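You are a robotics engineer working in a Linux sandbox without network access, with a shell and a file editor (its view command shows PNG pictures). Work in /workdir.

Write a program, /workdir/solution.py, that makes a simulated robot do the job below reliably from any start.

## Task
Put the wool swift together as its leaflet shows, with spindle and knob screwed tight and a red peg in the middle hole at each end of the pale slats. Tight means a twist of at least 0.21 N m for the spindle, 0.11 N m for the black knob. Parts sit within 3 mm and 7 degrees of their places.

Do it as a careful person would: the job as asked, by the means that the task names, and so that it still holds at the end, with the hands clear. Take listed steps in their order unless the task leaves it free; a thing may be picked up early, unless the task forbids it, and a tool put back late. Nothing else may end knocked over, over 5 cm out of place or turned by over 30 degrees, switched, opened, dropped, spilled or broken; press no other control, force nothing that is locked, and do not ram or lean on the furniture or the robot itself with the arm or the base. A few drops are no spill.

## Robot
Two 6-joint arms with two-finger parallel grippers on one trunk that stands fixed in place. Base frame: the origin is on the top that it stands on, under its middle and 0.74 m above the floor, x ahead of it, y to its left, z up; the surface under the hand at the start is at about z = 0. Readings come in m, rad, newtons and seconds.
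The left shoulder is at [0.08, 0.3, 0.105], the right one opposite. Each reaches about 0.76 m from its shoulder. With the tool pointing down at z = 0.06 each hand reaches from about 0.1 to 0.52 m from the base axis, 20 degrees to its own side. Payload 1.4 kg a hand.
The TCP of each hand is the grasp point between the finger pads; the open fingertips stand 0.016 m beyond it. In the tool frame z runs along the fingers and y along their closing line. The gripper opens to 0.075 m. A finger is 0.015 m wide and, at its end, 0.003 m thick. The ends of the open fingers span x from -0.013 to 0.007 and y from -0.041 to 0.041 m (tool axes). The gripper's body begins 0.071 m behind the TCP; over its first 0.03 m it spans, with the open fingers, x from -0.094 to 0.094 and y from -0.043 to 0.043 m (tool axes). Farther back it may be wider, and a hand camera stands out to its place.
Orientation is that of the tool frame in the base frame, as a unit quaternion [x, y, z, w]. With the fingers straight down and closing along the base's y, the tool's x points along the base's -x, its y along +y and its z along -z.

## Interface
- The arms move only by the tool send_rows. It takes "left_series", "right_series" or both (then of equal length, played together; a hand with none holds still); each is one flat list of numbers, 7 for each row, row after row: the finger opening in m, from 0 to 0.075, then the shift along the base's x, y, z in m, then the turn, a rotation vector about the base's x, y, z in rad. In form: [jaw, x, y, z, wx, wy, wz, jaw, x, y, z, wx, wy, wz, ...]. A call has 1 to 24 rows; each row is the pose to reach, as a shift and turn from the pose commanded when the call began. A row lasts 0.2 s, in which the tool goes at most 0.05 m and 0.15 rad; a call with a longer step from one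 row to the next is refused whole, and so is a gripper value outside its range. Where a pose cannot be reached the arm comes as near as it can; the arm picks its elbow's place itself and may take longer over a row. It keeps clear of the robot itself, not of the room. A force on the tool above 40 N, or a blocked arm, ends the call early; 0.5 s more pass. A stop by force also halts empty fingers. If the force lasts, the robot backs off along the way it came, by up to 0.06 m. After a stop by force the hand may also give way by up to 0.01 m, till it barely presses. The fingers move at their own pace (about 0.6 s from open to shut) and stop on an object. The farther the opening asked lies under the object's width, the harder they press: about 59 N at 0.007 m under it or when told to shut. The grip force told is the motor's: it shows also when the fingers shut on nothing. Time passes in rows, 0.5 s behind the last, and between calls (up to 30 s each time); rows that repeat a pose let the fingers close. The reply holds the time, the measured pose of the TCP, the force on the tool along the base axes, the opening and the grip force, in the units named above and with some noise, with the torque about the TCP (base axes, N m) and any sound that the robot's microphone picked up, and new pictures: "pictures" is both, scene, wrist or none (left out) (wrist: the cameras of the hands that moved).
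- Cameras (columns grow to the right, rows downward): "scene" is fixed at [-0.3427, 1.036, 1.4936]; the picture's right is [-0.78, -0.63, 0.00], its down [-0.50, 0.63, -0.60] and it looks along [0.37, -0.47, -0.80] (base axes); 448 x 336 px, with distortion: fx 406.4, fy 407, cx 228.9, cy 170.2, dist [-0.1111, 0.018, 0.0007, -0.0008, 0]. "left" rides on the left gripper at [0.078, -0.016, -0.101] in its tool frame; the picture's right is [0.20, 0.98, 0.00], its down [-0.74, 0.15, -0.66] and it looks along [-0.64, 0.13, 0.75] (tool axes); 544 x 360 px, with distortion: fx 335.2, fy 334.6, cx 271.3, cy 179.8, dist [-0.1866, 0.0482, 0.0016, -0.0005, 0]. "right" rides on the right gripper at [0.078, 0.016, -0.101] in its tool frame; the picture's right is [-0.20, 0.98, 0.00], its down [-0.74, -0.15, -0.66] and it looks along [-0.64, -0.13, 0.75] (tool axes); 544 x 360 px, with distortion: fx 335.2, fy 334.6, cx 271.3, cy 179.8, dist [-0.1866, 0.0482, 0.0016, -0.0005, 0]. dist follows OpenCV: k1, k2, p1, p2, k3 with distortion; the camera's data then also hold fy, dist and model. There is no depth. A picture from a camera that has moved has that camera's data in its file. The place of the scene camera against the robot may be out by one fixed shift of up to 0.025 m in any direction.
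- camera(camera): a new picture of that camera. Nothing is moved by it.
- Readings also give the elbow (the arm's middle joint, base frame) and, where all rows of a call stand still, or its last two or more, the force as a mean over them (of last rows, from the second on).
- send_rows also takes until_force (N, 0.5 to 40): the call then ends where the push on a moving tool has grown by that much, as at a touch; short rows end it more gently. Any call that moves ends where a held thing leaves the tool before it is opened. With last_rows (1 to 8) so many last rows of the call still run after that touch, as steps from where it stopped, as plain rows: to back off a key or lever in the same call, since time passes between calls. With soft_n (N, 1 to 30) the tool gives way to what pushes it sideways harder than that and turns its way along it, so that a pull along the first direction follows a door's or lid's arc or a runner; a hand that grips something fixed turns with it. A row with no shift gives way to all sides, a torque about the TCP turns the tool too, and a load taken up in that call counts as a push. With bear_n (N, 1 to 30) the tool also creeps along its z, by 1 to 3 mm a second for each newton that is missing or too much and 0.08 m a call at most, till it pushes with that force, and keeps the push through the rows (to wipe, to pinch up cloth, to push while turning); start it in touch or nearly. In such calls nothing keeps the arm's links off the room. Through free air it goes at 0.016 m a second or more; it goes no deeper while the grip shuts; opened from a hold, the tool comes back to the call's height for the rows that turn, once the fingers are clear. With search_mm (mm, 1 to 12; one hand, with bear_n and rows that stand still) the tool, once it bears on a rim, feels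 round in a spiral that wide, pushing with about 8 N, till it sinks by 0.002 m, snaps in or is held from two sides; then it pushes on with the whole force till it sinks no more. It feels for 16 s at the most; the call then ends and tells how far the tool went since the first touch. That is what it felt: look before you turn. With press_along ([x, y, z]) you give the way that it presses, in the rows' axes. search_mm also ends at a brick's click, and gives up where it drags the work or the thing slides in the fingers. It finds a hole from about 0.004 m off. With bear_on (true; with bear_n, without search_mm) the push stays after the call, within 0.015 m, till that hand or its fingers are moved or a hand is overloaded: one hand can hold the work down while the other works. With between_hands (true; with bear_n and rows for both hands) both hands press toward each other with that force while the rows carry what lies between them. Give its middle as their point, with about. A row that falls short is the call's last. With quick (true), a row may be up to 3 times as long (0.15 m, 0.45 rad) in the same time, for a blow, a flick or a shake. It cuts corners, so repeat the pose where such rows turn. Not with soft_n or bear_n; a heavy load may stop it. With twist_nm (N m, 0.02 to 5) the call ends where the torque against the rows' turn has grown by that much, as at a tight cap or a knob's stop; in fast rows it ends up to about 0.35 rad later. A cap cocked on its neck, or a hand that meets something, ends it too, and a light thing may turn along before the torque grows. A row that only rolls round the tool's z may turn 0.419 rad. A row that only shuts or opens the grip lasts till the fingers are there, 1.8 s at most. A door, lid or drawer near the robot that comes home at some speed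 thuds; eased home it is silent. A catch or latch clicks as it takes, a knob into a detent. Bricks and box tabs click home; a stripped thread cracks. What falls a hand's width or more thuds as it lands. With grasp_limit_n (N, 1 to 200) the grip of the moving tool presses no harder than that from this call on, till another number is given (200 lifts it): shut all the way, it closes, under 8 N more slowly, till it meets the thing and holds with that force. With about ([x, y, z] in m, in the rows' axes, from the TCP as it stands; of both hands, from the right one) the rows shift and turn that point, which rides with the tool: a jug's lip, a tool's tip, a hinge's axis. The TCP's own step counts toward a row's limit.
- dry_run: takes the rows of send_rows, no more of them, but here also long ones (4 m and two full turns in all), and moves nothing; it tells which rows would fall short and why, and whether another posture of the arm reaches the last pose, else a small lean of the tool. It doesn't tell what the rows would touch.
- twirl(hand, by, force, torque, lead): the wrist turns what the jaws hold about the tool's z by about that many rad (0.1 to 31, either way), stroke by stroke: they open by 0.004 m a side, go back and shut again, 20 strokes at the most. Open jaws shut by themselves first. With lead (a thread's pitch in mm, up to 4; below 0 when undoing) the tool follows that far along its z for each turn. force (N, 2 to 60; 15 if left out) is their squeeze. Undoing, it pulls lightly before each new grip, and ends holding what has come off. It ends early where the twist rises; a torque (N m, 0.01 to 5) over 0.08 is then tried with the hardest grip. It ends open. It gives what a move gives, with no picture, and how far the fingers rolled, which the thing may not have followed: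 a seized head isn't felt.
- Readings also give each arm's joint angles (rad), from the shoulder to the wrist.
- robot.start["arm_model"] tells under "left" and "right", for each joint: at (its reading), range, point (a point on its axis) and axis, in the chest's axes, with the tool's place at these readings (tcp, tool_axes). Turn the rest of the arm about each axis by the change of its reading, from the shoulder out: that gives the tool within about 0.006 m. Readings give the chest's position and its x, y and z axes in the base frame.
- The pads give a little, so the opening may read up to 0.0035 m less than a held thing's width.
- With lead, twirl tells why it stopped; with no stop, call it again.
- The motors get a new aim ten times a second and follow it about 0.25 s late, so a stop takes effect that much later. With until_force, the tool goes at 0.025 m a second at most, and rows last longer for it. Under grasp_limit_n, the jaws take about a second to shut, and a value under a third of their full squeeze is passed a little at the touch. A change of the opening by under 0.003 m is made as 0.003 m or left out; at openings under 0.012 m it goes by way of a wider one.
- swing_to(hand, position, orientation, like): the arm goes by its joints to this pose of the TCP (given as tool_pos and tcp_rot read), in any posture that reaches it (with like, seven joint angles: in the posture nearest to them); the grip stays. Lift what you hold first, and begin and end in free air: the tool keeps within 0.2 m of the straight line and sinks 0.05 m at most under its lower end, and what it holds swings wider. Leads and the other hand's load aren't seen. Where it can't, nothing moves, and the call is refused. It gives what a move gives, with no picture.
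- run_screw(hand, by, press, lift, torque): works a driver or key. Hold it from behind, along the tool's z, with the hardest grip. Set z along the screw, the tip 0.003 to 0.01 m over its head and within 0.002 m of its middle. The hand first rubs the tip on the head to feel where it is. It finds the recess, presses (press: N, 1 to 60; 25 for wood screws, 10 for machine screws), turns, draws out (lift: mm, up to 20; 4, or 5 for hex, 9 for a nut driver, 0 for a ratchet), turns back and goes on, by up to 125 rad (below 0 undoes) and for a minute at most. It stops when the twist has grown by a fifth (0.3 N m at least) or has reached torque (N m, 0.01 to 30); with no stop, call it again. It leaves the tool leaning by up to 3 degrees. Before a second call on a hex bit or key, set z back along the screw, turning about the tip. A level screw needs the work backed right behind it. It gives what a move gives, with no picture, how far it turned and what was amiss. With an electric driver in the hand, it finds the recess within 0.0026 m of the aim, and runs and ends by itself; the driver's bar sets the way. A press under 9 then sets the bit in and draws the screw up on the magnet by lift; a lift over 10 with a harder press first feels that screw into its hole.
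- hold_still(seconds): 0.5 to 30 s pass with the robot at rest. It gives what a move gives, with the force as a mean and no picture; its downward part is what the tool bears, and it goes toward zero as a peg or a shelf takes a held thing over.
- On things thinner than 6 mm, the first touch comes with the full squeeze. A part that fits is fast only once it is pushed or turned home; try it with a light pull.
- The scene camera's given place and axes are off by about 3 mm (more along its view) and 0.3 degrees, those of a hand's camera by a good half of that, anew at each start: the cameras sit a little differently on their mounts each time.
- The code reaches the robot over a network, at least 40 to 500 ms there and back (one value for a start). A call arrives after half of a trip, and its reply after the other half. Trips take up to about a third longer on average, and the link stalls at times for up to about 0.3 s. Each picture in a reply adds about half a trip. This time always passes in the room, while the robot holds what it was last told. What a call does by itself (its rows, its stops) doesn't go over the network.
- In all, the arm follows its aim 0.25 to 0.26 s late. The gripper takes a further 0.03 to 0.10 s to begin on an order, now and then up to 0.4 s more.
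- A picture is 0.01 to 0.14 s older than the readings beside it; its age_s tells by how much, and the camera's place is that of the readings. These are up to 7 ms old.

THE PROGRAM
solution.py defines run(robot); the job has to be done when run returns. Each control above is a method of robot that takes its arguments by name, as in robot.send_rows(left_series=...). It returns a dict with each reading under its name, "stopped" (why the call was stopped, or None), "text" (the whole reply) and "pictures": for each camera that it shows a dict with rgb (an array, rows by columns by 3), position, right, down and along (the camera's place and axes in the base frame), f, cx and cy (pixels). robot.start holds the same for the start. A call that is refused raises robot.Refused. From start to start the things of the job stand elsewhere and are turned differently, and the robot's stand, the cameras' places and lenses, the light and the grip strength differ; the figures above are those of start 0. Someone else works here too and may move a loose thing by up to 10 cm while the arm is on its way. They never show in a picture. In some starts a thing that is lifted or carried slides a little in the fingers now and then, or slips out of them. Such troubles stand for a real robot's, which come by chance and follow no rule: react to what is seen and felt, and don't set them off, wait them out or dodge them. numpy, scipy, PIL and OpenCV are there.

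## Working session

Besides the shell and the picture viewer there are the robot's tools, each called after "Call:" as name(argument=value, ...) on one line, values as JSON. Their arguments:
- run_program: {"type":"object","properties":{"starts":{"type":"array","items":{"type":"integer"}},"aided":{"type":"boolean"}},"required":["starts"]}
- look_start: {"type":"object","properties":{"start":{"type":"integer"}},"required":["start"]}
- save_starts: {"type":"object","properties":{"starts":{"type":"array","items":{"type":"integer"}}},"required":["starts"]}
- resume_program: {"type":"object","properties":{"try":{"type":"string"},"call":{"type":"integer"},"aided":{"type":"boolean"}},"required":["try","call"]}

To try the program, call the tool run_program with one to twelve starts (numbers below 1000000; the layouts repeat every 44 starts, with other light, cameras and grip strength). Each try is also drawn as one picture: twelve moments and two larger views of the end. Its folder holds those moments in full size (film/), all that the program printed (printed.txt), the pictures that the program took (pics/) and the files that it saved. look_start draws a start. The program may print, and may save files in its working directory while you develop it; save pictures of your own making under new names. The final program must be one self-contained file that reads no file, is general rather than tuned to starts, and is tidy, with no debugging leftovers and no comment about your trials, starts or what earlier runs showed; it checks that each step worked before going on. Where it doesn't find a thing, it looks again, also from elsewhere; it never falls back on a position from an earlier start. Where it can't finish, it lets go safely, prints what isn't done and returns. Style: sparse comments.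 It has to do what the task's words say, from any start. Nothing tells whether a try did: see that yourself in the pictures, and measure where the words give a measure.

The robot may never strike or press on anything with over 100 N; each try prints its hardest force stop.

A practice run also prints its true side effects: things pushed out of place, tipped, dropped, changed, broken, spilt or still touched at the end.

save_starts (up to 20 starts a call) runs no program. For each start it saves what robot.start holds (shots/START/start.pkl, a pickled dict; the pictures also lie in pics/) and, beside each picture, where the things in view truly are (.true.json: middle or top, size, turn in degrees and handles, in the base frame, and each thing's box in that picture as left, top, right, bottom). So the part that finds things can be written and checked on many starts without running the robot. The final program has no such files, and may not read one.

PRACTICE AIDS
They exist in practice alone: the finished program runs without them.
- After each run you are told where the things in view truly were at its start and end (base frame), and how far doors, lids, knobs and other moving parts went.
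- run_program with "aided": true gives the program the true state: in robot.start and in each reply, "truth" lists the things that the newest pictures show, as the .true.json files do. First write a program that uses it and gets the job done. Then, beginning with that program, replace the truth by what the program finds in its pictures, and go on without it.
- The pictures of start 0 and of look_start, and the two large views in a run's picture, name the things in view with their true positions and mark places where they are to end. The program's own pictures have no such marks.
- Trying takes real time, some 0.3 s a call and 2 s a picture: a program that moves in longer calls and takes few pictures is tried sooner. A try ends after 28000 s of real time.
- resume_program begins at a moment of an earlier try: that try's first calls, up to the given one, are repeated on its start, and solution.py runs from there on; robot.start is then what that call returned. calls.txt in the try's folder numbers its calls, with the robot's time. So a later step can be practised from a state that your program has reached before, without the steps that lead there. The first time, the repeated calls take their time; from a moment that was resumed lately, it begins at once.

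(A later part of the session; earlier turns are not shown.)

```bash
cd /workdir && cat src/04_vision.py src/05_world.py
```

```text
# ---------------------------------------------------------------- pictures

# Warmth, greenness and lightness against the table's: where each begins, holds and ends.
COLOURS = {
    "table": [(-0.3, -0.15, 0.14, 0.26), (-0.07, -0.04, 0.04, 0.07), (-1.0, -0.75, 8, 9)],
    "pale": [(0.35, 0.55, 1.2, 1.5), (-0.05, -0.01, 0.12, 0.2), (-9, -8, 8, 9)],
    "dark": [(0.25, 0.42, 1.1, 1.3), (-0.2, -0.14, -0.04, -0.01), (-9, -8, 0, 0.3)],
    "red": [(0.5, 0.7, 8, 9), (-9, -8, -0.19, -0.12), (-9, -8, 8, 9)],
    "white": [(0.1, 0.19, 0.48, 0.6), (-0.12, -0.07, 0.05, 0.1), (-0.45, -0.1, 8, 9)],
    "black": [(-0.3, -0.1, 0.35, 0.5), (-0.12, -0.07, 0.05, 0.1), (-9, -8, -0.7, -0.4)],
}


def ramp(x, zero, one):
    return np.clip((x - zero) / (one - zero), 0, 1)


def hidden(solids, P, slack=0.0):
    """Which points lie behind one of the convex solids, all in camera axes."""
    if not len(solids) or not len(P):
        return np.zeros(len(P), bool)
    rate = (solids[..., :3] @ P.T).astype(np.float32)
    t = -solids[..., 3:].astype(np.float32) / np.where(abs(rate) < 1e-9, 1e-9, rate)
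    enter, leave = np.where(rate < 0, t, 0).max(1), np.where(rate < 0, 1, t).min(1)
    return ((np.minimum(leave, 1) - np.maximum(enter, 0)) * norm(P, axis=1) > slack).any(0)


def lookup(image, u, mode=cv2.INTER_LINEAR):
    u = u.astype(np.float32)
    return cv2.remap(image, u[..., 0], u[..., 1], mode, borderMode=cv2.BORDER_REPLICATE)


class View:
    """A picture with its lens, its edges by direction, and its colours as judged against the table."""

    def __init__(self, picture):
        self.rgb = picture["rgb"]
        self.f = np.array([picture["f"], picture.get("fy", picture["f"])])
        self.c = np.array([picture["cx"], picture["cy"]])
        self.k = np.array(picture.get("dist", np.zeros(5)), float)
        self.size = np.array(self.rgb.shape[1::-1])
        axes = np.array([picture["right"], picture["down"], picture["along"]]).T
        self.given = pose(picture["position"], Rotation.from_matrix(axes).as_matrix())

    def pixels(self, P):
        z = np.maximum(P[..., 2], 1e-4)
        x, y, k = P[..., 0] / z, P[..., 1] / z, self.k
        r = np.minimum(x * x + y * y, 3)
        g = 1 + r * (k[0] + r * (k[1] + r * k[4]))
        return np.stack([x * g + 2 * k[2] * x * y + k[3] * (r + 2 * x * x),
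                         y * g + k[2] * (r + 2 * y * y) + 2 * k[3] * x * y], -1) * self.f + self.c

    def rays(self, u):
        K = np.array([(self.f[0], 0, self.c[0]), (0, self.f[1], self.c[1]), (0, 0, 1)])
        flat_rays = cv2.undistortPoints(np.array(u, float).reshape(-1, 1, 2), K, self.k)[:, 0]
        return np.c_[flat_rays, np.ones(len(flat_rays))]

    def shows(self, P, margin=3):
        u = self.pixels(P)
        return (P[..., 2] > 0.03) & ((u > margin) & (u < self.size - 1 - margin)).all(-1)

    def develop(self, camera, solids, usual=None):
        """Works out edges and colours; the table is the bluest on its plane, or what is like its usual tone."""
        L = np.log(cv2.GaussianBlur(self.rgb, (0, 0), 0.8).astype(np.float32) + 8)
        L = L @ np.array([(1, -0.5, 1 / 3), (0, 1, 1 / 3), (-1, -0.5, 1 / 3)], np.float32)
        u = np.mgrid[0:self.size[0]:4, 0:self.size[1]:4].T
        self.open = 1 - hidden(self.hand, self.rays(u)).reshape(u.shape[:2]).astype(np.float32)
        self.open = cv2.erode(self.open, np.ones((3, 3)))
        u = u[1::3, 1::3].reshape(-1, 2)
        rays = self.rays(u)
        P = rays * (camera[2, 3] / np.maximum(-rays @ camera[2, :3], 1e-3))[:, None]
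        spot = apply(camera, P)
        clear = (abs(spot[:, 0] - 0.28) < 0.33) & (abs(spot[:, 1]) < 0.65) & ~hidden(solids, P)
        tones = L[u[:, 1], u[:, 0]][clear if clear.sum() > 30 else slice(None)]
        tones = tones[tones[:, 2] >= np.percentile(tones[:, 2], 15)]
        if usual is None:
            tones = tones[tones[:, 0] <= np.percentile(tones[:, 0], 60)]
        else:
            tones = np.vstack([tones[(abs(tones - usual) < (0.08, 0.04, 0.6)).all(1)]] + [usual] * 25)
        self.table = np.median(tones, 0)
        self.tones = L - self.table
        self.image = self.rgb.astype(np.float32) * (140 / np.exp(self.table[2]))
        self.colours = {}
        smooth = cv2.GaussianBlur(self.image, (0, 0), 1.2)
        gx, gy = cv2.Sobel(smooth, -1, 1, 0) / 8, cv2.Sobel(smooth, -1, 0, 1) / 8
        xx, xy, yy = (cv2.transform(g, np.ones((1, 3))) for g in (gx * gx, gx * gy, gy * gy))
        maps = []
        for a in np.arange(8) * np.pi / 8:
            along = np.maximum(xx * np.cos(a) ** 2 + xy * np.sin(2 * a) + yy * np.sin(a) ** 2, 0)
            excess = np.sqrt(along) - np.sqrt(np.maximum(xx + yy - along, 0))
            maps.append(cv2.GaussianBlur(ramp(excess, 1, 9).astype(np.float32), (0, 0), 1.3))
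        self.directed = (np.array(maps) * 255).astype(np.uint8)

    def colour(self, name):
        if name not in self.colours:
            self.colours[name] = np.prod([ramp(tone, *limits[:2]) * ramp(tone, *limits[:1:-1]) for tone, limits
                                          in zip(cv2.split(self.tones), COLOURS[name])], 0)
        return self.colours[name]

    def edginess(self, u, directions):
        """For each row of pixels, how well they lie on edges of the given directions."""
        x, y = np.clip(np.round(u), 0, self.size - 1).astype(int).transpose(2, 0, 1)
        return self.directed[directions, y, x].mean(1) / 255

    def nearest_edges(self, u, n, reach):
        """Offset and strength of the clearest edge across each point, along its normal n."""
        s = np.arange(-reach - 1, reach + 1.1, 0.5)
        along = u[:, None] + n[:, None] * s[:, None]
        profile = sum(lookup(self.image, along + n[:, None, ::-1] * (o, -o), cv2.INTER_CUBIC)
                      for o in (-1, 0, 1)) / 3
        g, s = norm(profile[:, 2:] - profile[:, :-2], axis=2), s[2:-2]
        peak = g[:, 1:-1] * ((g[:, 1:-1] >= g[:, :-2]) & (g[:, 1:-1] > g[:, 2:]))
        k = np.argmax(np.minimum(peak, 40 + 0.1 * peak) * np.exp(-0.7 * (s / reach) ** 2), 1)
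        i = np.arange(len(u))
        a, b, c = g[i, k], g[i, k + 1], g[i, k + 2]
        return s[k] + np.clip(0.25 * (a - c) / np.minimum(a - 2 * b + c, -1e-6), -0.5, 0.5), peak[i, k]


class Sighting:
    """How a shape at the pose T, in camera axes, should look in a view."""

    def __init__(self, view, shape, T, solids):
        self.view, self.shape, self.solids = view, shape, solids
        self.place(T)

    def place(self, T):
        E, rim = self.shape.outline(inv(T)[:3, 3])
        keep = np.flatnonzero(self.view.shows(apply(T, E[:, :3])))
        P = apply(T, E[keep, :3])
        keep = keep[~hidden(self.shape.solids @ inv(T), P, 0.001) & ~hidden(self.solids, P, 0.0005)]
        self.share, self.count = len(keep) / max(len(E), 1), len(keep)
        self.E, self.rim = E[keep], rim[keep]
        self.project(T)

    def project(self, T):
        self.T, E = T, self.E
        P = apply(T, E[:, :3])
        self.u = self.view.pixels(P)
        J = np.stack([(self.view.pixels(P + T[:3, i] * 1e-6) - self.u) * 1e6 for i in range(3)], -1)
        self.J = np.concatenate([J, np.cross(E[:, None, :3], J)], -1)
        n = unit(np.einsum("nij,nj->ni", J, E[:, 3:6]))[:, ::-1] * (1, -1)
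        outward = np.einsum("ni,nij,nj->n", n, J, E[:, 6:9] + E[:, 9:12])
        self.n = np.where(outward[:, None] < 0, -n, n)

    def scatter(self, cov):
        """By how many pixels the outline may be off."""
        return np.sqrt(np.einsum("nij,jk,nik->", self.J, cov, self.J) / self.count)

    def directions(self):
        return np.round(np.arctan2(self.n[:, 1], self.n[:, 0]) / np.pi * 8).astype(int) % 8

    def search(self, cov, rng):
        """Tries many poses within the covariance and returns the most promising offsets."""
        scale = self.scatter(cov)
        if scale < 1.5:
            return [np.zeros(6)]
        pick = np.linspace(0, self.count - 1, min(self.count, 120)).astype(int)
        u, n, direction, rim = self.u[pick], self.n[pick], self.directions()[pick], (self.rim * self.E[:, 13])[pick]
        root, tint = np.linalg.cholesky(cov), self.view.colour(self.shape.colour)
        J = self.J[pick] @ root
        gentle = np.linalg.cholesky(np.linalg.inv(np.eye(6) + np.einsum("nij,nik->jk", J, J) / len(J) / 4))
        z = rng.normal(0, 1.2, (int(np.clip(8 * scale ** 2, 200, 3000)), 6))
        for width in (2, 1.2, 0.7, 0):
            at = u + np.einsum("nij,kj->kni", J, z, optimize=True)
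            contrast = lookup(tint, at - 2 * n) - 0.6 * lookup(tint, at + 3 * n)
            score = self.view.edginess(at, direction) - 0.006 * (z ** 2).sum(1)
            z = z[np.argsort(-score - 0.4 * contrast @ rim / (rim.sum() + 5))[:30]]
            if width:
                z = np.vstack([z, np.repeat(z, 12, 0) + rng.normal(0, width, (360, 6)) @ gentle.T])
        return [root @ z[0], np.zeros(6)]

    def slid(self, reach):
        """The pose, shifted lengthwise, at which the ends and holes of a slat fit best."""
        across, shifts = abs(self.E[:, 3]) < 0.8, np.arange(-reach, reach, 0.0007)
        if not across.any():
            return self.T
        u = self.view.pixels(apply(self.T, self.E[across, :3] + shifts[:, None, None] * X))
        return self.T @ pose(X * shifts[np.argmax(self.view.edginess(u, self.directions()[across]))])

    def fit(self, cov, offset):
        """Draws the shape onto the edges near it; blur and facets may swell its outline."""
        T0, stiffness = self.T, np.diag(np.r_[np.zeros(6), 1 / 0.25 ** 2, 1 / 0.0003 ** 2])
        stiffness[:6, :6] = np.linalg.inv(cov)
        T, swell, self.support = T0 @ twist(offset), np.zeros(2), 0
        for reach in (4, 3, 2, 2):
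            self.project(T) if reach != 3 else self.place(T)
            if self.count < 12:
                return self
            d, strength = self.view.nearest_edges(self.u, self.n, reach)
            A = np.einsum("ni,nij->nj", self.n, self.J)
            A = np.c_[A, self.rim, (A[:, :2] * unit(self.E[:, :2])).sum(1) * self.E[:, 14]]
            x, gone = np.r_[np.zeros(6), swell], np.r_[untwist(inv(T0) @ T), 0, 0]
            for cut in (1.5, 1, 0.7, 0.5, 0.5):
                near = np.clip(1 - ((d - A @ x) / (cut * reach)) ** 2, 0, 1) ** 2
                w = ramp(strength, 4, 25) * near
                H = A.T @ (A * w[:, None])
                x = np.linalg.solve(H + stiffness, A.T @ (w * d) - stiffness @ gone)
            T, swell = T @ twist(x[:6]), x[6:]
        self.information = H[:6, :6] - H[:6, 6:] @ np.linalg.solve((H + stiffness)[6:, 6:], H[6:, :6])
        self.hits = ramp(strength, 3, 9) * (abs(d - A @ x) < 0.9)
        self.errors = d - A @ x  # dev
        self.project(T)
        gone = untwist(inv(T0) @ T)
        self.surprise = gone @ stiffness[:6, :6] @ gone
        rim = self.rim * self.E[:, 13]
        inside = lookup(self.view.colour(self.shape.colour), (self.u - 2 * self.n)[None])[0]
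        self.tint = (inside @ rim + 1) / (rim.sum() + 1)
        self.support = np.average(self.hits, weights=1 + self.rim)
        return self


def grade(fit):
    return fit.support + 0.3 * fit.tint - 0.003 * fit.surprise


def match(view, shape, T, cov, solids, rng, start=None):
    """The best fit of a shape within the covariance of the pose T, or None if it is out of sight."""
    sighting = Sighting(view, shape, T, solids)
    if sighting.count < 16:
        return None
    sighting.vague = ramp(sighting.scatter(cov), 3, 9)

    def best(offsets, fits=()):
        fits = [*fits, *(copy.copy(sighting).fit(cov, offset) for offset in offsets)]
        return max((fit for fit in fits if fit.support), key=grade, default=None)

    fit = best(sighting.search(cov, rng) if start is None else [start])
    if fit and fit.support < 0.92 and cov[0, 0] > 0.004 ** 2 and not len(shape.flanks):
        fit = best([untwist(inv(T) @ fit.slid(4 * np.sqrt(cov[0, 0]) + 0.01))], [fit])
    return fit
# ---------------------------------------------------------------- what is where

class Filter:
    """One Kalman filter over the errors of both arms, their cameras and every part."""

    def __init__(self):
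        self.P, self.nodes = np.zeros((0, 0)), []

    def enter(self, node, cov):
        node.filter, node.at = self, slice(len(self.P), len(self.P) + len(cov))
        self.P = block_diag(self.P, cov)
        self.nodes.append(node)

    def relative(self, node, to):
        """The pose of a node in the axes of another or of the base, and how it depends on the errors."""
        if to is None:
            return node.T, node.gain()
        T = inv(to.T) @ node.T
        return T, node.gain() - adjoint(inv(T)) @ to.gain()

    def covariance(self, node, to):
        G = self.relative(node, to)[1]
        return G @ self.P @ G.T + 1e-12 * np.eye(6)

    def update(self, node, to, found, information):
        """Takes in a fit that has already weighed the prior against its information."""
        G = self.relative(node, to)[1]
        PG, S = self.P @ G.T, self.covariance(node, to)
        for _ in range(2):
            step = PG @ np.linalg.solve(S, untwist(inv(self.relative(node, to)[0]) @ found))
            for other in self.nodes:
                other.shift(step[other.at])
        S = S + np.diag(spread(0.06, 0.04) ** 2)
        self.P = self.P - PG @ np.linalg.solve(np.eye(6) + information @ S, information) @ PG.T
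        self.P = (self.P + self.P.T) / 2

    def expect(self, node, to, T, sd):
        """Takes in that a node has the pose T, as far as the deviations sd say."""
        now, information = self.relative(node, to)[0], np.diag(1 / np.square(sd))
        weight = information + np.linalg.inv(self.covariance(node, to))
        self.update(node, to, now @ twist(np.linalg.solve(weight, information @ untwist(inv(now) @ T))),
                    information)

    def mix(self, rows, G, noise=0.0):
        """Replaces some errors by a mix of the others, plus fresh noise."""
        F = np.eye(len(self.P))
        F[rows] = G
        self.P = F @ self.P @ F.T
        self.P[rows, rows] += noise


class Body:
    """A rigid thing that rests on the table, rides on another thing or is held in a hand."""

    def __init__(self, filter, name, shape=None):
        self.name, self.shape = name, shape
        self.parent, self.local = None, np.eye(4)
        self.known, self.missed, self.seat = False, False, None
        filter.enter(self, np.zeros((6, 6)))

    @property
    def T(self):
        return self.local if self.parent is None else self.parent.T @ self.local

    def gain(self):
        G = np.zeros((6, len(self.filter.P)))
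        G[:, self.at] = np.eye(6)
        return G if self.parent is None else G + adjoint(inv(self.local)) @ self.parent.gain()

    def shift(self, step):
        self.local = self.local @ twist(step)

    def attach(self, parent):
        self.local, G = self.filter.relative(self, parent)
        self.parent = parent
        self.filter.mix(self.at, G)

    def loosen(self, sd, frame=None):
        """Adds doubt along and about the axes of a frame, or the base's axes through this body."""
        A = adjoint(inv(self.T) @ (pose(self.T[:3, 3]) if frame is None else frame))
        self.filter.P[self.at, self.at] += A * np.square(sd) @ A.T

    def reset(self, parent, local, sd):
        self.parent, self.local, self.known, self.missed = parent, local, True, False
        self.filter.mix(self.at, 0)
        self.loosen(sd, parent and parent.T @ pose(local[:3, 3]))

    def root(self):
        return self.parent.root() if isinstance(self.parent, Body) else self


class Arm:
    """An arm whose true posture differs from its readings by errors that the cameras reveal."""

    # The errors: the foot's pose, then for each joint an offset, a scale, give under the
    # hand's weight, backlash, and a wobble that is new after each move.
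    WOBBLE = np.array([3.0, 1.4, 0.8, 1.6, 2.2, 5.0]) * MM
    SPREAD = np.r_[1.5, 1.5, 2, 9, 9, 9, 7, 7, 7, 40, 40, 40, np.full(6, 5), 0, 1.5, 1.5, 10, 15, 10,
                   1.5, 0.5, 1.5, 1.5, 2.5, 3, WOBBLE / MM] * MM
    TYPICAL = {2: 0.002, 4: -0.013, 7: 0.007, 21: 0.006, 22: 0.01, 24: -0.003}

    def __init__(self, filter, name, start):
        self.name, self.side = name, SIDES[name]
        self.q = self.home = self.angles(start)
        # At the start the fingertips are nearly where they are read, whatever the angles' errors.
        tip, tied = forward(self.side, self.q)[:3, 3], np.eye(len(self.SPREAD))
        tied[:3, 3:6] = np.cross(tip - foot(self.side), np.eye(3)).T
        tied[:3, 6:12] = -jacobian(self.side, self.q, tip)[:3]
        self.errors, self.play = tied[:, list(self.TYPICAL)] @ list(self.TYPICAL.values()), np.zeros(6)
        self.prior = tied * self.SPREAD ** 2 @ tied.T
        filter.enter(self, self.prior)
        self.camera, self.table_tone = Body(filter, name + " camera"), None
        self.load, self.hold = None, None

    def angles(self, reply):
        q = np.array(reply[self.name + "_joint angles"])[[0, 1, 3, 4, 5, 6]]
        q = (q - np.pi / 2 * np.array([0, 0, 1, 1, 1, 0])) * (-self.side, 1, 1, 1, self.side, self.side)
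        tip = forward(self.side, q)[:3, 3]
        J = jacobian(self.side, q, tip)[:3]
        return q + J.T @ np.linalg.solve(J @ J.T + 0.01 * np.eye(3), reply[self.name + "_tool_pos"] - tip)

    def read(self, reply):
        q = self.angles(reply)
        self.play = np.clip(self.play + (q - self.q) / 0.004, -1, 1)
        kept, rows = np.exp(-abs(q - self.q) / 0.05), slice(self.at.stop - 6, self.at.stop)
        self.errors[-6:] *= kept
        self.filter.mix(rows, np.eye(len(self.filter.P))[rows] * kept[:, None],
                        np.diag(self.WOBBLE ** 2 * (1 - kept ** 2)))
        self.q, self.gap = q, reply[self.name + "_finger_gap"]
        self.force, self.torque = reply[self.name + "_wrist_force"], reply[self.name + "_wrist_torque"]
        self.shift(0)

    def terms(self, q):
        weight = -12 * jacobian(self.side, q, apply(forward(self.side, q), (-0.04, 0, -0.13)))[2]
        return np.array([np.ones(6), q - self.home, weight, self.play, np.ones(6)])

    def bend(self, q):
        return (self.terms(q) * self.errors[6:].reshape(-1, 6)).sum(0)

    def shift(self, step):
        self.errors = self.errors + step
        self.stand = pose(foot(self.side)) @ twist(self.errors[:6]) @ pose(-foot(self.side))
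        self.posture = self.q + self.bend(self.q)
        self.T, self.sensitivity = self.stand @ forward(self.side, self.posture), None

    def solve(self, T):
        return inverse(self.side, inv(self.stand) @ T)

    def leeway(self, q):
        return leeway(q - self.posture + self.q)

    def limbs(self, posture):
        F = self.stand @ frames(self.side, posture)
        return [(UPPER_ARM, F[2]), (FOREARM, F[3]), (HAND, F[6])]

    def solids(self):
        """What the arm hides from the other arm's camera."""
        (_, elbow), (_, wrist), _ = self.limbs(self.posture)
        return np.vstack([UPPER_ARM.solids @ inv(elbow), FOREARM.solids @ inv(wrist),
                          np.vstack([HAND.solids[:2], hand_solids(self.gap)]) @ inv(self.T)])

    def gain(self):
        if self.sensitivity is None:
            T = forward(self.side, self.posture)
            J = adjoint(pose(R=T[:3, :3].T)) @ jacobian(self.side, self.posture, T[:3, 3])
            self.sensitivity = np.hstack([adjoint(inv(T) @ pose(foot(self.side)))]
                                         + [J * term for term in self.terms(self.q)])
        G = np.zeros((6, len(self.filter.P)))
        G[:, self.at] = self.sensitivity
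        return G


FREE = 10.0
PUSH = np.array([0.005, 0.005, 0.0003, 0.003, 0.003, 0.04])
SLIDE = np.array([0.003, 0.0005, 0.003, 0.02, 0.08, 0.02])
ON_TABLE = np.array([0.02, 0.02, 0.0001, 0.001, 0.001, 0.1])


class World(Filter):
    """The arms and the things on the table, kept up to date from the hand cameras."""

    def __init__(self, start):
        super().__init__()
        self.rng = np.random.default_rng(0)
        self.arms = [Arm(self, name, start) for name in SIDES]
        self.base, self.cross = Body(self, "base slat", BASE), Body(self, "cross slat", CROSS)
        self.lower, self.upper = Body(self, "lower pale slat", LOWER), Body(self, "upper pale slat", UPPER)
        self.spindle, self.knob = Body(self, "spindle", SPINDLE), Body(self, "knob", KNOB)
        self.discs = [Body(self, "disc", DISC) for _ in range(2)]
        self.pegs = [Body(self, "peg", PEG) for _ in range(4)]
        self.block, self.leaflet = Body(self, "block", BLOCK), Body(self, "leaflet", LEAFLET)
        self.heights, self.clutter = None, None
        self.trace = []  # dev
        self.read(start)
        for arm in self.arms:
            mount = inv(forward(arm.side, arm.q)) @ View(start["pictures"][arm.name]).given
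            arm.camera.reset(arm, mount, np.zeros(6))
            arm.camera.loosen(np.r_[1.1 * MM, 1.1 * MM, 2.2 * MM, np.ones(3) * 0.2 * DEG], arm.camera.T)

    def read(self, reply):
        self.reply = reply
        for arm in self.arms:
            arm.read(reply)

    def other(self, arm):
        return self.arms[arm is self.arms[0]]

    def bodies(self):
        return [node for node in self.nodes
                if isinstance(node, Body) and node.shape and node.known and node.root().known]

    def boxes(self, but=()):
        return [box for body in self.bodies() if body not in but for box in body.shape.placed(body.T)]

    def tidy(self, body=None):
        """Takes a body that has turned up out of the clutter, and works out the distances to the rest."""
        if self.heights is not None:
            if body:
                self.heights[clearance(TABLE[::2, ::2], body.shape.placed(body.T)) < 0.025] = 0
            full = self.heights[..., None] >= np.arange(CELL / 2, 0.28, 2 * CELL)
            self.clutter = ndimage.distance_transform_edt(~full, 2 * CELL) - CELL

    def hiders(self, view, but=None):
        """The solids that may hide something in a view, in its camera's axes."""
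        return np.vstack([view.hand] + [body.shape.solids @ inv(body.T) @ view.T
                                        for body in self.bodies() if body is not but])

    def develop(self, arm, picture):
        view = View(picture)
        view.arm, view.reply = arm, self.reply
        self.situate(view)
        view.develop(view.T, self.hiders(view), arm.table_tone)
        return view

    def situate(self, view):
        """Gives a view the present estimate of its camera's pose."""
        camera = view.arm.camera
        view.T, view.doubt = camera.T, self.covariance(camera, None)
        view.hand = np.vstack([hand_solids(view.arm.gap) @ camera.local, self.other(view.arm).solids() @ view.T])

    def gauge(self, view):
        """Places the camera on the hand by the outline of its empty fingers."""
        arm, camera = view.arm, view.arm.camera
        fit = match(view, fingers(arm.gap), inv(camera.local), self.covariance(arm, camera),
                    view.hand[:0], self.rng)
        if fit and fit.support > 0.7:
            self.update(arm, camera, fit.T, fit.information)
            self.situate(view)

    def jostle(self):
        """Allows for the swift having been pushed, and for its parts having shifted in their play."""
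        self.base.loosen(PUSH / 3)
        for body in self.bodies():
            if body.seat:
                local = body.seat.local
                spin = heading(body.local) - heading(local) if body is self.lower else 0
                body.reset(body.parent, local @ flat(0, 0, spin), body.seat.play)

    def fit(self, view, body, offset=None):
        """Fits a body within its doubt; an edge in front of its own colour need not show."""
        fit = match(view, body.shape, inv(view.T) @ body.T, self.covariance(body, view.arm.camera),
                    self.hiders(view, body), self.rng, offset)
        alike = [other.shape.solids @ inv(other.T) @ view.T for other in self.bodies()
                 if other is not body and other.shape.colour == body.shape.colour]
        if fit and alike:
            backed = hidden(np.vstack(alike), 1.3 * apply(fit.T, fit.E[:, :3]))
            fit.support = np.average(fit.hits, weights=(1 + fit.rim) * np.maximum(fit.hits, 1 - 0.7 * backed))
        return fit

    def spot(self, view, body):
        """Fits a body where it is believed to be, or nearby if it has been pushed or has slid in the fingers."""
        def loosen(share):
            self.P, link = firm.copy(), body
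            while link is not root:
                link.loosen(link.seat.play * share if link.seat else spread(0.5, 1) * share)
                link = link.parent
            root.loosen(*((SLIDE * share, root.parent.T) if root.parent else (PUSH * share,)))

        fit, root, firm = self.fit(view, body), body.root(), self.P
        if fit and fit.count > 40 and (fit.support < 0.8 or fit.surprise > 30) and body is not self.leaflet:
            loosen(1)
            again = self.fit(view, body)
            if again and again.support > 0.75 and again.tint > 0.5 and grade(again) > grade(fit) + 0.1:
                loosen(min(np.sqrt(again.surprise), 1))
                again = self.fit(view, body, untwist(inv(body.T) @ view.T @ again.T))
                if again:
                    again.moved = True  # dev
                    return again
            self.P = firm
        return fit

    def observe(self, view, but=()):
        """Fits all known things that the view should show, the plainest first; returns the good fits."""
        camera, waiting, seen = view.arm.camera, [], {}
        view.fits = {}  # dev
        self.situate(view)
        for body in self.bodies():
            T = inv(view.T) @ body.T
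            if body not in but and view.shows(apply(T, body.shape.balls[:, :3]), -20).any():
                waiting.append((Sighting(view, body.shape, T, view.hand).count, body))
        view.missed = []
        for _, body in sorted(waiting, key=lambda entry: -entry[0]):
            fit = self.spot(view, body)
            view.fits[body] = fit  # dev
            if fit and fit.surprise < 50 and fit.support > (0.55 + 0.28 * fit.vague if fit.tint > 0.4 else 0.8):
                self.update(body, camera, fit.T, fit.information)
                view.T, seen[body], body.missed = camera.T, fit, False
            elif fit and fit.count > 40 and fit.share > 0.2 and fit.support < 0.5:
                view.missed.append(body)
                body.missed = True
        self.situate(view)
        return seen

    def distrust(self, view, seen):
        """Observes a view again, on the chance that the arm's errors are wrong and not all the missed things."""
        firm, missed = self.P.copy(), view.missed
        self.P[view.arm.at, view.arm.at] += view.arm.prior / 2
        for body in self.bodies():
            if body.parent is None:
                body.loosen(ON_TABLE / 4)
        found = self.observe(view, seen)
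        if not found:
            self.P, view.missed = firm, missed
        return found
```

```bash
cd /workdir && cat src/06_find.py src/07_plan.py
```

```text
# ---------------------------------------------------------------- finding things anew

CELL = 0.004
ASKEW = spread(4, 4)
TABLE = np.stack(np.meshgrid(np.arange(-0.06, 0.76, CELL), np.arange(-0.72, 0.84, CELL), [0], indexing="ij"), -1)[:, :, 0]


def stencil(points, yaw):
    """Weights that answer to a patch of this outline, seen from above, and to its surroundings."""
    corners = (points @ turn(Z * yaw).T)[:, 1::-1] / CELL
    half = np.ceil(abs(corners).max(0)).astype(int) + 4
    patch = np.zeros(2 * half[::-1] + 1, np.uint8)
    cv2.fillConvexPoly(patch, cv2.convexHull(np.round((corners + half) * 8).astype(np.int32)), 1, shift=3)
    away = cv2.distanceTransform(1 - patch, cv2.DIST_L2, 3)
    border = (away > 1.2) & (away < 4)
    return (patch / patch.sum() - border / border.sum()).astype(np.float32)


def guesses(world, shape, rest, views, height=0.0):
    """Places at some height over the table where the colours suggest this shape, the likeliest first."""
    points = apply(rest, shape.edges[shape.edges[:, 13] > 0, :3])
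    points = points[points[:, 2] < 0.05]
    size = np.ptp(points, axis=0)[:2]
    yaws = np.arange(0, np.pi, 0.02 / size.max()) if size.max() > 1.3 * size.min() else [0]
    stencils = [(yaw, stencil(points, yaw)) for yaw in (np.arange(-2, 3) * 0.04 if shape is LEAFLET else yaws)]
    found = []
    for view in views:
        P = apply(inv(view.T), TABLE + Z * (height + points[:, 2].mean() * (shape is not LEAFLET)))
        seen = view.shows(P) & (lookup(view.open, view.pixels(P) / 4) > 0.9)
        if not seen.any():
            continue
        crop = tuple(slice(i.min(), i.max() + 1) for i in np.nonzero(seen))
        P, seen = P[crop], seen[crop]
        tint = lookup(view.colour(shape.colour), view.pixels(P)) * seen
        for body in world.bodies():
            behind = 2 if body.shape.colour == shape.colour else 1
            tint[tint > 0.2] *= ~hidden(body.shape.solids @ inv(body.T) @ view.T, behind * P[tint > 0.2])
        image = ((tint - 0.4) * seen).astype(np.float32)
        scores = np.array([cv2.filter2D(image, -1, weights, borderType=cv2.BORDER_CONSTANT) for _, weights in stencils])
        best = scores.max(0)
        found += [(best[i, j], view, flat(*TABLE[crop][i, j, :2], stencils[scores[:, i, j].argmax()][0]))
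                  for i, j in zip(*np.nonzero((best == cv2.dilate(best, np.ones((9, 9)))) & (best > 0.28)))]
    return [guess[1:] for guess in sorted(found, key=lambda guess: -guess[0])]


def propped(world, shape, T):
    """The pose T on the table, raised and tilted so that the shape lies on top of the known things."""
    centres, middle, lifts = apply(T, shape.balls[:, :3]), shape.middle(T), np.arange(0, 0.08, 0.002)
    touching = clearance(centres + lifts[:, None, None] * Z, world.boxes([world.leaflet]), shape.balls[:, 3], 0.01) < 0
    needed = (touching * (lifts[:, None] + 0.002)).max(0) - (centres[:, 2] - shape.balls[:, 3])
    slopes = np.array(list(itertools.product(np.arange(-25, 26) * 0.025, repeat=2)))
    heights = (needed - slopes @ (centres - middle)[:, :2].T).max(1)
    best = np.argmin(heights + 0.003 * norm(slopes, axis=1))
    return pose(middle + Z * max(heights[best], 0), between(Z, unit(np.r_[-slopes[best], 1]))) @ pose(-middle) @ T


def merit(fit):
    """How much a fit speaks for or against a thing being there."""
    if fit is None:
        return 0
    score = np.sqrt(fit.count) * (fit.support - 0.65 - 0.5 * max(0.8 - fit.tint, 0))
    return score if score > 0 else max(score, -3) * ramp(fit.share, 0.15, 0.6)


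def vet(world, shape, options, views, first=None, level=True):
    """Fits the likeliest of some poses in one view and hears the others on it: its merit and pose."""
    def fit(view, T, sd):
        A, relative = adjoint(pose(R=T[:3, :3].T)), inv(view.T) @ T
        B = adjoint(inv(relative))
        cov = A @ np.diag(np.square(sd if level else sd + ASKEW)) @ A.T
        cov += B @ view.doubt @ B.T * (0.2 if view is first else 2)
        return match(view, shape, relative, cov, world.hiders(view), world.rng)

    T, score = options[0], 0
    if first:
        best = max((fit(first, T, np.array([0.006, 0.006, 0.001, 0.01, 0.01, 0.12])) for T in options), key=merit)
        if merit(best) <= 0:
            return 0, None
        T, score = first.T @ best.T, merit(best)
        if level:
            nearest = min(options, key=lambda option: norm(option - T))
            spot = first.T[:3, 3] + (T - first.T)[:3, 3] * (nearest - first.T)[2, 3] / (T - first.T)[2, 3]
            T = pose(spot, between(T[:3, :3] @ nearest[2, :3], Z) @ T[:3, :3])
    return score + sum(merit(fit(view, T, spread(1.5, 1.5))) for view in views if view is not first), T


def candidates(world, shapes, rest, height, views, near, reach):
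    """The well-founded poses of shapes of one outline that lie in one way at about one height."""
    tried, turns = [], 1 if abs(rest[2, 2]) > 0.8 else 2 if shapes[0] is PEG or not len(shapes[0].flanks) else 12
    for view, T in guesses(world, shapes[0], rest, views, height):
        close = [good for spot, good in tried if norm(spot - T[:3, 3]) < 0.03]
        if any(close) or len(close) > 1 or len(tried) > 30 or near is not None and norm(T[:2, 3] - near) > reach:
            continue
        options = [T @ flat(0, 0, 2 * np.pi * k / turns) @ rest for k in range(turns)]
        if height:
            lying, options = shapes[0].middle(options[0]), [propped(world, shapes[0], T) for T in options]
            if not max(0.004, height - 0.016) < (shapes[0].middle(options[0]) - lying)[2] < height + 0.016:
                continue
        results = [(*vet(world, shape, options, views, view, not height), shape) for shape in shapes]
        tried.append((T[:3, 3], max(score for score, _, _ in results) > 0.8))
        yield from ((score - 0.5 * bool(height), T, shape, bool(height)) for score, T, shape in results if score > 0.8)


def find(world, bodies, views, near=None, reach=9.0, fallen=False):
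    """Looks for those of the bodies, all of one outline, whose place is not known; fallen ones may lie anyhow."""
    missing = [body for body in bodies if not body.known]
    if not missing:
        return
    shapes = list(dict.fromkeys(body.shape for body in missing))
    ways = itertools.product(shapes[0].rests, (0, 0.015, 0.04, 0.065)) if fallen else [(shapes[0].rests[0], 0)]
    found = [entry for rest, height in ways for entry in candidates(world, shapes, rest, height, views, near, reach)]
    found.sort(key=lambda entry: (near is not None and 8 * norm(entry[1][:2, 3] - near)) - entry[0])
    world.verdicts = found  # dev
    for _, T, shape, askew in found:
        body = next((body for body in missing if body.shape is shape and not body.known), None)
        overlap = -clearance(apply(T, shape.balls[:, :3]), world.boxes(), shape.balls[:, 3], 0).mean()
        if body and (overlap < 0.002 or shape is LEAFLET):
            body.reset(None, T, ON_TABLE + (askew or shape is SPINDLE) * ASKEW)
            world.tidy(body)


def overturned(world, view, body):
    """The pose of a slat or knob if it looks more like lying the other way up, else None."""
    middle = pose(Z * (body.shape.edges[:, 2].max() / 2))
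    poses = [body.T, body.T @ middle @ pose(R=turn(X * np.pi)) @ inv(middle)]
    fits = [match(view, body.shape, inv(view.T) @ T, np.diag(spread(0.5, 0.5) ** 2), world.hiders(view, body), world.rng)
            for T in poses]
    upright, inverted = (fit.support if fit else 0 for fit in fits)
    world.flip = upright, inverted  # dev
    return poses[1] if inverted > upright + 0.06 else None


def find_fitted(world, body, places, views):
    """Looks for a body in the likeliest of some places, each given as a parent and a pose on it."""
    places = [(parent, local) for parent, local in places if parent.known
              and all(norm((other.T - parent.T @ local)[:3, 3]) > 0.003 for other in world.bodies()
                      if other.shape is body.shape)]
    scores = [vet(world, body.shape, [parent.T @ local], views)[0] for parent, local in places]
    if max(scores, default=0) > 0.8:
        body.reset(*places[np.argmax(scores)], spread(0.6, 2))


def refind(world, body, views):
    """Looks close by for a thing that is gone from its place on the table."""
    last, body.known = body.T, False
    find(world, [body], views, last[:2, 3], 0.16)
    found, body.known = body.known, True
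    if not len(body.shape.flanks):
        body.local = min(spins(body.shape, body.T), key=lambda T: norm(T - last))
    return found


def respin(world, body, view):
    """Looks for a part that has swivelled in the fingers, or for a slat swung round with all that rides on it."""
    start, firm, results, held = body.local, world.P.copy(), [], isinstance(body.parent, Arm)
    if held:
        body.loosen(SLIDE * 1.5, body.parent.T)
    else:
        body.loosen(np.r_[np.zeros(5), 0.12] + PUSH * (body.parent is None))
    for angle in np.arange(-6, 7) * 0.25:
        body.local = pose(R=turn(Y * angle / 2)) @ start if held else start @ flat(0, 0, angle)
        score = merit(world.fit(view, body))
        if score > 0.8:
            score += sum(merit(world.fit(view, rider)) for rider in world.bodies() if rider.parent is body)
            results.append((score - abs(angle), body.local))
    body.local = max(results, key=lambda result: result[0], default=(0, start))[1]
    if not results:
        world.P = firm
    return bool(results)


def survey_clutter(world, views):
    """How high other things stand on the table: the space that no view sees the table through."""
    floor = TABLE[::2, ::2]
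    heights = np.zeros(floor.shape[:2])
    i, j = np.indices(heights.shape).reshape(2, -1)
    for z in np.arange(CELL, 0.2, 2 * CELL):
        foreign = np.zeros(len(i))
        for view in views:
            if len(i):
                P = apply(inv(view.T), floor[i, j] + Z * z)
                u = view.pixels(P)[None]
                seen = view.shows(P) & (lookup(view.open, u / 4)[0] > 0.9)
                keep = ~seen | (lookup(view.colour("table"), u)[0] < 0.5)
                i, j, foreign, seen, P = i[keep], j[keep], foreign[keep], seen[keep], P[keep]
                foreign[seen] += ~hidden(world.hiders(view) - (0, 0, 0, 0.008), P[seen] * 2)
        i, j = i[foreign > 0], j[foreign > 0]
        heights[i, j] = z
    return heights


def find_pegs(world, views):
    """Finds which way round the block lies, and the pegs and spindle that stand in it."""
    ways = [world.block.T @ flat(0, 0, yaw) for yaw in (0, np.pi)]
    world.block.local = max(ways, key=lambda T: sum(vet(world, PEG, [T @ hole], views)[0] for hole in BLOCK_PEGS[2:]))
    for peg, hole in zip(world.pegs, BLOCK_PEGS):
        peg.reset(world.block, hole, spread(0.4, 1))
# ---------------------------------------------------------------- planning

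# Rows of balls across a finger: z, radius, the x of the rearmost, how many.
FINGER = [(14.4, 1.5, -4, 3), (8, 2, -10, 3), (0, 2.7, -17, 4), (-10, 3.8, -25, 5), (-22, 6.5, -34, 5),
          (-37, 9.5, -52, 5), (-57, 12, -84, 6)]
REACH = np.array([0.4, 0.4, 0.35, 0.25, 0.2, 0.17])


@functools.lru_cache
def hand_balls(side, gap):
    balls = [(x, s * (gap / MM / 2 + r), z, r + max(-z, 0) / 20) for s in (-1, 1)
             for z, r, back, n in FINGER for x in np.linspace(back, 6.5 - r, n)]
    balls += [(x, y, -80, 22) for x in (-77, -54, -31, -9) for y in (-30, 0, 30)]
    balls += [(-50, 0, -115, 42), (-44, 0, -165, 38), (80, -16 * side, -108, 23), (50, -12 * side, -114, 18),
              (18, -6 * side, -117, 20)]
    return np.array(balls) * MM


def lowest(T, balls):
    """The height of the lowest of some balls, for many poses."""
    return (T[:, 2, :3] @ balls[:, :3].T + T[:, 2, 3:] - balls[:, 3]).min(1)


def rest_posture(arm):
    return np.array([70 * DEG * arm.side, -0.1, -0.2, -0.25, 0, 0])


class Space:
    """The obstacles for one arm, with the other as it stands or as it will be parked."""

    # The robot refuses to take its arms nearer to each other than about this.
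    GUARD = 0.045

    def __init__(self, world, arm, but=(), extra=(), parked=False):
        self.arm, self.clutter, other = arm, world.clutter, world.other(arm)
        self.boxes = world.boxes(but) + STAND.placed(np.eye(4)) + list(extra)
        limbs = other.limbs(rest_posture(other) if parked else other.posture)
        self.boxes += HAND_CAMERA.placed(limbs[-1][1])
        limbs += [(HAND, raised(other.T, -0.04))] * bool(other.load and not parked)
        self.neighbour = [box for shape, T in limbs for box in shape.placed(T)]
        self.wall = world.leaflet.T[0, 3] + 0.195 if world.leaflet.known else 0.64

    def distance(self, P, boxes, radii=0.0, limit=0.07):
        d = self.wall - P[..., 0]
        if self.clutter is not None:
            cell = np.moveaxis((P - TABLE[0, 0] - Z * CELL) / (2 * CELL), -1, 0)
            d = np.minimum(d, ndimage.map_coordinates(self.clutter, cell, order=1, mode="nearest"))
        return np.minimum(d - radii, clearance(P, boxes, radii, limit))

    def room(self, q, balls, others=True, floor=0.0, limit=0.035):
        """The least distance to an obstacle in each posture, for the arm and the balls at its tool."""
        F = self.arm.stand @ frames(self.arm.side, q)

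        def at(i, points):
            return points @ F[:, i, :3, :3].transpose(0, 2, 1) + F[:, i, None, :3, 3]

        hand = at(6, balls[:, :3])
        links = np.hstack([at(2, np.outer([0, -0.06, -0.12], Z)), at(3, np.outer(np.arange(5) * -0.05, X))])
        P, radii = np.hstack([hand, links]), np.r_[balls[:, 3], np.full(8, 0.048)]
        d = np.minimum(self.distance(P, self.boxes, radii, limit), P[..., 2] - floor - radii)
        if others:
            d = np.minimum(d, clearance(P, self.neighbour, radii + self.GUARD * (radii > 0.0105), limit))
        own = clearance((hand - F[:, 2, None, :3, 3]) @ F[:, 2, :3, :3], UPPER_ARM.placed(np.eye(4)), balls[:, 3], limit)
        return np.minimum(d.min(1), own.min(1))

    def detours(self, ends, balls, scatter, rng, n=600):
        """Postures round about the way between two; they keep a load level and mostly low."""
        arm, t = self.arm, np.clip(rng.uniform(-0.08, 1.08, (n, 1)), 0, 1)
        tools = arm.stand @ forward(arm.side, ends)
        via = ends[0] + t * (ends[1] - ends[0]) + rng.normal(0, scatter, (n, 6)) * rng.uniform(0, 1, (n, 1))
        T = arm.stand @ forward(arm.side, via)
        via += rng.uniform(0, 1, (n, 1)) * rng.uniform((0, -0.7, -0.4, 0, 0, 0), (0, 0, 0.2, 0.5, 0, 0), (n, 6))
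        if arm.load:
            for tool, up in zip(T, unit((1 - t) * tools[0, 2, :3] + t * tools[1, 2, :3])):
                tool[:3, :3] = between(tool[:3, :3] @ up, Z) @ tool[:3, :3]
            floors = rng.choice([0.024, lowest(tools, balls).max() + 0.005], n)
            T[:, 2, 3] += floors + rng.exponential(0.2 * scatter, n) - lowest(T, balls)
            via = np.where(rng.random((n, 1)) > scatter - 0.15, arm.solve(T), via)
        exits = [T for step in (0.02, 0.04, 0.07) for T in (raised(tools, step), tools @ pose(-Z * step))]
        via = np.vstack([arm.solve(np.vstack(exits)), via])
        return via[arm.leeway(via) > 0.05]

    def route(self, goal, balls, rng):
        """Postures that lead to the goal in straight joint moves, as wide of things as its ends allow."""
        arm = self.arm
        ends = np.array([arm.posture, goal])
        tight = self.room(ends, balls) - 0.002

        def free(q):
            away = norm((q[:, None] - ends) * REACH, axis=2)
            return self.room(q, balls) >= np.minimum((tight + 0.25 * np.maximum(away - 0.01, 0)).min(1), margin)

        @functools.cache
        def joined(a, b):
            q = np.linspace(a, b, 3 + int(norm(np.subtract(a, b) * REACH) / 0.008))
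            return free(q[2::5]).all() and free(q).all()

        def height(q):
            T = arm.stand @ forward(arm.side, q) @ arm.load.local
            return (T[..., 2, :3] @ arm.load.shape.balls[:, :3].T + T[..., 2, 3:]).max(-1)

        for margin, scatter in ((0.02, 0.15), (0.02, 0.35), (0.013, 0.3), (0.009, 0.4), (0.006, 0.5)):
            joined.cache_clear()
            if not arm.load and joined(*map(tuple, ends)):
                return list(ends)
            via = self.detours(ends, balls, scatter, rng)
            nodes = np.vstack([ends, via[free(via)][:90]])
            costs = norm((nodes[:, None] - nodes) * REACH, axis=2)
            if arm.load:
                tops = height(nodes)
                costs *= 0.3 + (tops[:, None] + tops + 4 * height((nodes[:, None] + nodes) / 2)) / 0.3
            costs += 0.05
            for _ in range(700):
                lengths, onward = dijkstra(costs, indices=1, return_predecessors=True)
                if np.isinf(lengths[0]):
                    break
                path = [0]
                while path[-1] != 1:
                    path.append(onward[path[-1]])
                for a, b in zip(path, path[1:]):
                    if not joined(tuple(nodes[a]), tuple(nodes[b])):
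                        costs[a, b] = costs[b, a] = np.inf
                        break
                else:
                    return list(nodes[path])
        raise Blocked("there is no free way for the %s arm" % arm.name)


def vantages(world, arm, point, distance, but=()):
    """Postures from which the hand camera has a free view of a point, each with its cost and line of sight."""
    grid = np.array(list(itertools.product(np.arange(24) * np.pi / 12, (0.2, 0.45, 0.7, 0.9, 1.1),
                                           distance * np.array([1, 1.15, 1.3, 1.5, 1.8]))))
    tools = np.array([pose(R=downward(yaw, lean - 0.45)) for yaw, lean, _ in grid])
    sights = tools[:, :3, :3] @ arm.camera.local[:3, :3] @ unit(np.array([0, -0.25, 1]))
    eyes = point - sights * grid[:, 2:]
    tools[:, :3, 3] = eyes - tools[:, :3, :3] @ arm.camera.local[:3, 3]
    q = arm.solve(tools)
    ok = np.flatnonzero(arm.leeway(q) > 0.1)
    ok = ok[Space(world, arm, [arm.load]).room(q[ok], hand_balls(arm.side, 0.075)) > 0.03] if len(ok) else ok
    solids = np.vstack([world.other(arm).solids()] + [body.shape.solids @ inv(body.T)
                                                      for body in world.bodies() if body not in but])
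    around = point + np.vstack([AROUND[::2] * 0.012, (0, 0, 0), Z * 0.015])
    costs = [grid[i, 2] / distance + 3 * hidden(solids @ pose(eyes[i]), around - eyes[i], 0.002).mean()
             + 0.3 * abs(grid[i, 1] - 0.8) + 0.3 * norm((q[i] - arm.posture) * REACH) for i in ok]
    return [(costs[k], q[ok[k]], sights[ok[k]]) for k in np.argsort(costs)]


Grasp = namedtuple("Grasp", "tool width cost")
Hold = namedtuple("Hold", "cost arm grasp pick place gap parting")


@functools.cache
def grasps(shape):
    """Tool poses in a part's axes, with the width between the fingers and a cost."""
    def at(x, z, pitch, depth, width, cost, roll=0):
        R = turn(X * roll * DEG) @ downward(0, pitch)
        return Grasp(pose((x * MM, 0, z * MM), R) @ pose(-Z * depth * MM), width * MM, cost)

    if shape is DISC:
        return [at(0, z, pitch, 12, 40, 2 * abs(pitch - 0.1)) for pitch, z in
                ((0, 5.8), (0.2, 6.3), (0.4, 6.8), (0.6, 7), (0.8, 7), (1, 7), (-0.25, 6.8), (1.3, 4.5), (-1.2, 4.5))]
    if shape is KNOB:
        return [at(0, 19, pitch, 8, 32, 2 * min(abs(pitch), 1))
                for pitch in (0, 0.2, 0.4, 0.6, 0.8, -0.3, -0.8, 1.57, -1.57, 2.3, -2.3, 3.14)]
    if shape is SPINDLE:
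        return [at(0, z, pitch, depth, width, cost + 0.5 * abs(pitch - 0.3))
                for z, depth, width, cost in ((28, 6, 32, 0), (58, 8, 10, 1))
                for pitch in (-3, -2.5, -2, -1.57, -1.2, -1, -0.85, -0.7, -0.5, 0, 0.3, 0.5, 0.7, 0.85, 1, 1.2, 1.57, 2)]
    if shape is PEG:
        # The head is thicker than the shank, so it has to stay outside the fingers.
        return ([at(0, z, pitch, 2, 16, abs(z - 55) / 40 + abs(pitch + 0.6))
                 for z in (42, 55, 68) for pitch in (-0.4, -0.55, -0.7, -0.9, -1.15)]
                + [at(0, z, pitch, 10, 16, 1.5 + abs(abs(pitch) - 0.8)) for z, pitch in
                   ((60, -0.8), (60, -1.1), (60, -1.57), (35, -1.57), (80, -1.57), (45, 1.05), (60, 1.25), (70, 1.57))])
    return ([at(x, 9, pitch, 9.5 + 5 * abs(pitch), 34, cost + 1.5 * abs(pitch - 0.1))
             for x, cost in ((33, 0), (55, 0.6), (80, 2), (0, 0.5), (-45, 1.5)) for pitch in (0, 0.2, 0.4, 0.6, -0.25)]
            + [at(x, 9, pitch, depth, width, abs(x) / 40 + 2 * pitch, roll) for x in (33, -33, 70) for pitch in (0, 0.4)
               for roll, depth, width in ((90, 19, 18), (-90, 19, 18), (180, 17, 34))])


def spins(shape, T):
    """The poses that a part cannot be told from T in; a lying one keeps a level y among them."""
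    if not len(shape.flanks):
        return np.array([T, T @ flat(0, 0, np.pi)])
    return np.array([T @ flat(0, 0, np.arctan2(T[2, 1], T[2, 0]) + a) for a in np.arange(24) * np.pi / 12])


BACK, LIFT, HOVER = 0.04, 0.03, 0.015


def rate(space, body, T, lift):
    """For each grasp of a part at the pose T: the cost, tool pose and jaw opening of the best way to take it."""
    arm, options = space.arm, grasps(body.shape)
    tools = spins(body.shape, T)[None] @ np.array([grasp.tool for grasp in options])[:, None]
    q = arm.solve(np.array([tools, tools @ pose(-Z * BACK / 2), tools @ pose(-Z * BACK),
                            raised(tools, lift / 2), raised(tools, lift)]))
    leeways = arm.leeway(q).min(0)
    strain = 3 * ramp(leeways, 0.3, 0.05) + 0.15 * q[0, ..., 5] ** 2 + 0.8 * q[0, ..., 4] ** 2
    strain += 12 * np.maximum(norm(tools[..., :2, 3] - foot(arm.side)[:2], axis=-1) - 0.45, 0)
    strain[(leeways < 0.05) | (abs(tools[..., 2, 1]) > 0.95) | (tools[..., 2, 2] > 0.1)] = np.inf
    costs, gaps, each = np.full(leeways.shape, np.inf), np.zeros(leeways.shape), np.arange(len(options))
    ranks, widths = strain.argsort(1).argsort(1), np.array([grasp.width for grasp in options])
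    near = copy.copy(space)
    near.boxes = space.boxes + body.shape.placed(T)
    for (first, last), width, (spare, cost) in itertools.product(
            ((0, 1), (1, 5), (5, 24)), set(widths), ((0.02, 0), (0.011, 0.8), (0.006, 2))):
        i, j = np.nonzero((ranks >= first) & (ranks < last) & (widths == width)[:, None]
                          & (costs.min(1)[:, None] > strain + cost + 0.5))
        balls = hand_balls(arm.side, width + spare)
        high = lowest(tools[i, j], balls) > 0.0005
        i, j = i[high], j[high]
        if len(i):
            room = np.vstack([near.room(q[:3, i, j].reshape(-1, 6), balls, True, -0.004, 0.006).reshape(3, -1),
                              space.room(q[3:, i, j].reshape(-1, 6), balls, True, -0.004, 0.006).reshape(2, -1)]).min(0)
            total = np.where(room > 0.0012, strain[i, j] + cost + 4 * ramp(room, 0.005, 0), np.inf)
            gaps[i, j] = np.where(total < costs[i, j], width + spare, gaps[i, j])
            costs[i, j] = np.minimum(total, costs[i, j])
    best = costs.argmin(1)
    return costs[each, best], tools[each, best], gaps[each, best]


def ratings(world, body, T, lift=LIFT, gone=(), ghost=()):
    """Both arms' ratings of a part's grasps at T, with some bodies gone and some boxes added."""
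    return [rate(Space(world, arm, [body, *gone], ghost, True), body, T, lift) for arm in world.arms]


def holds(world, body, picks, places):
    """The ways for either arm to take a part from one rated pose to another, the best first."""
    found = [Hold(pick[0][i] + place[0][i] + grasp.cost, arm, grasp, pick[1][i], place[1][i], pick[2][i], place[2][i])
             for arm, pick, place in zip(world.arms, picks, places) for i, grasp in enumerate(grasps(body.shape))]
    return sorted((hold for hold in found if np.isfinite(hold.cost)), key=lambda hold: hold.cost)


def cheapest(found):
    return found[0].cost if found else np.inf


def stroke(space, grip):
    """The widest clockwise sweep of headings, up to half a turn, in which a hand can grip a point from above."""
    arm = space.arm
    yaws = np.arctan2(*(grip - foot(arm.side))[1::-1]) + np.linspace(1.85, -1.85, 38)
    tools = np.array([pose(grip, downward(yaw)) for yaw in yaws])
    q = arm.solve(tools)
    ok = (arm.leeway(q) > 0.09) & (arm.leeway(arm.solve(raised(tools, 0.006))) > 0.06)
    if ok.any():
        ok[ok] = space.room(q[ok], hand_balls(arm.side, 0.056)) > 0.003
    runs = [yaws[part] for part, in ndimage.find_objects(ndimage.label(ok)[0])]
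    run = max(runs, key=len, default=yaws[:1])
    spare = max(len(run) - 32, 0) // 2
    return run[spare], run[spare:spare + 32][-1]
```

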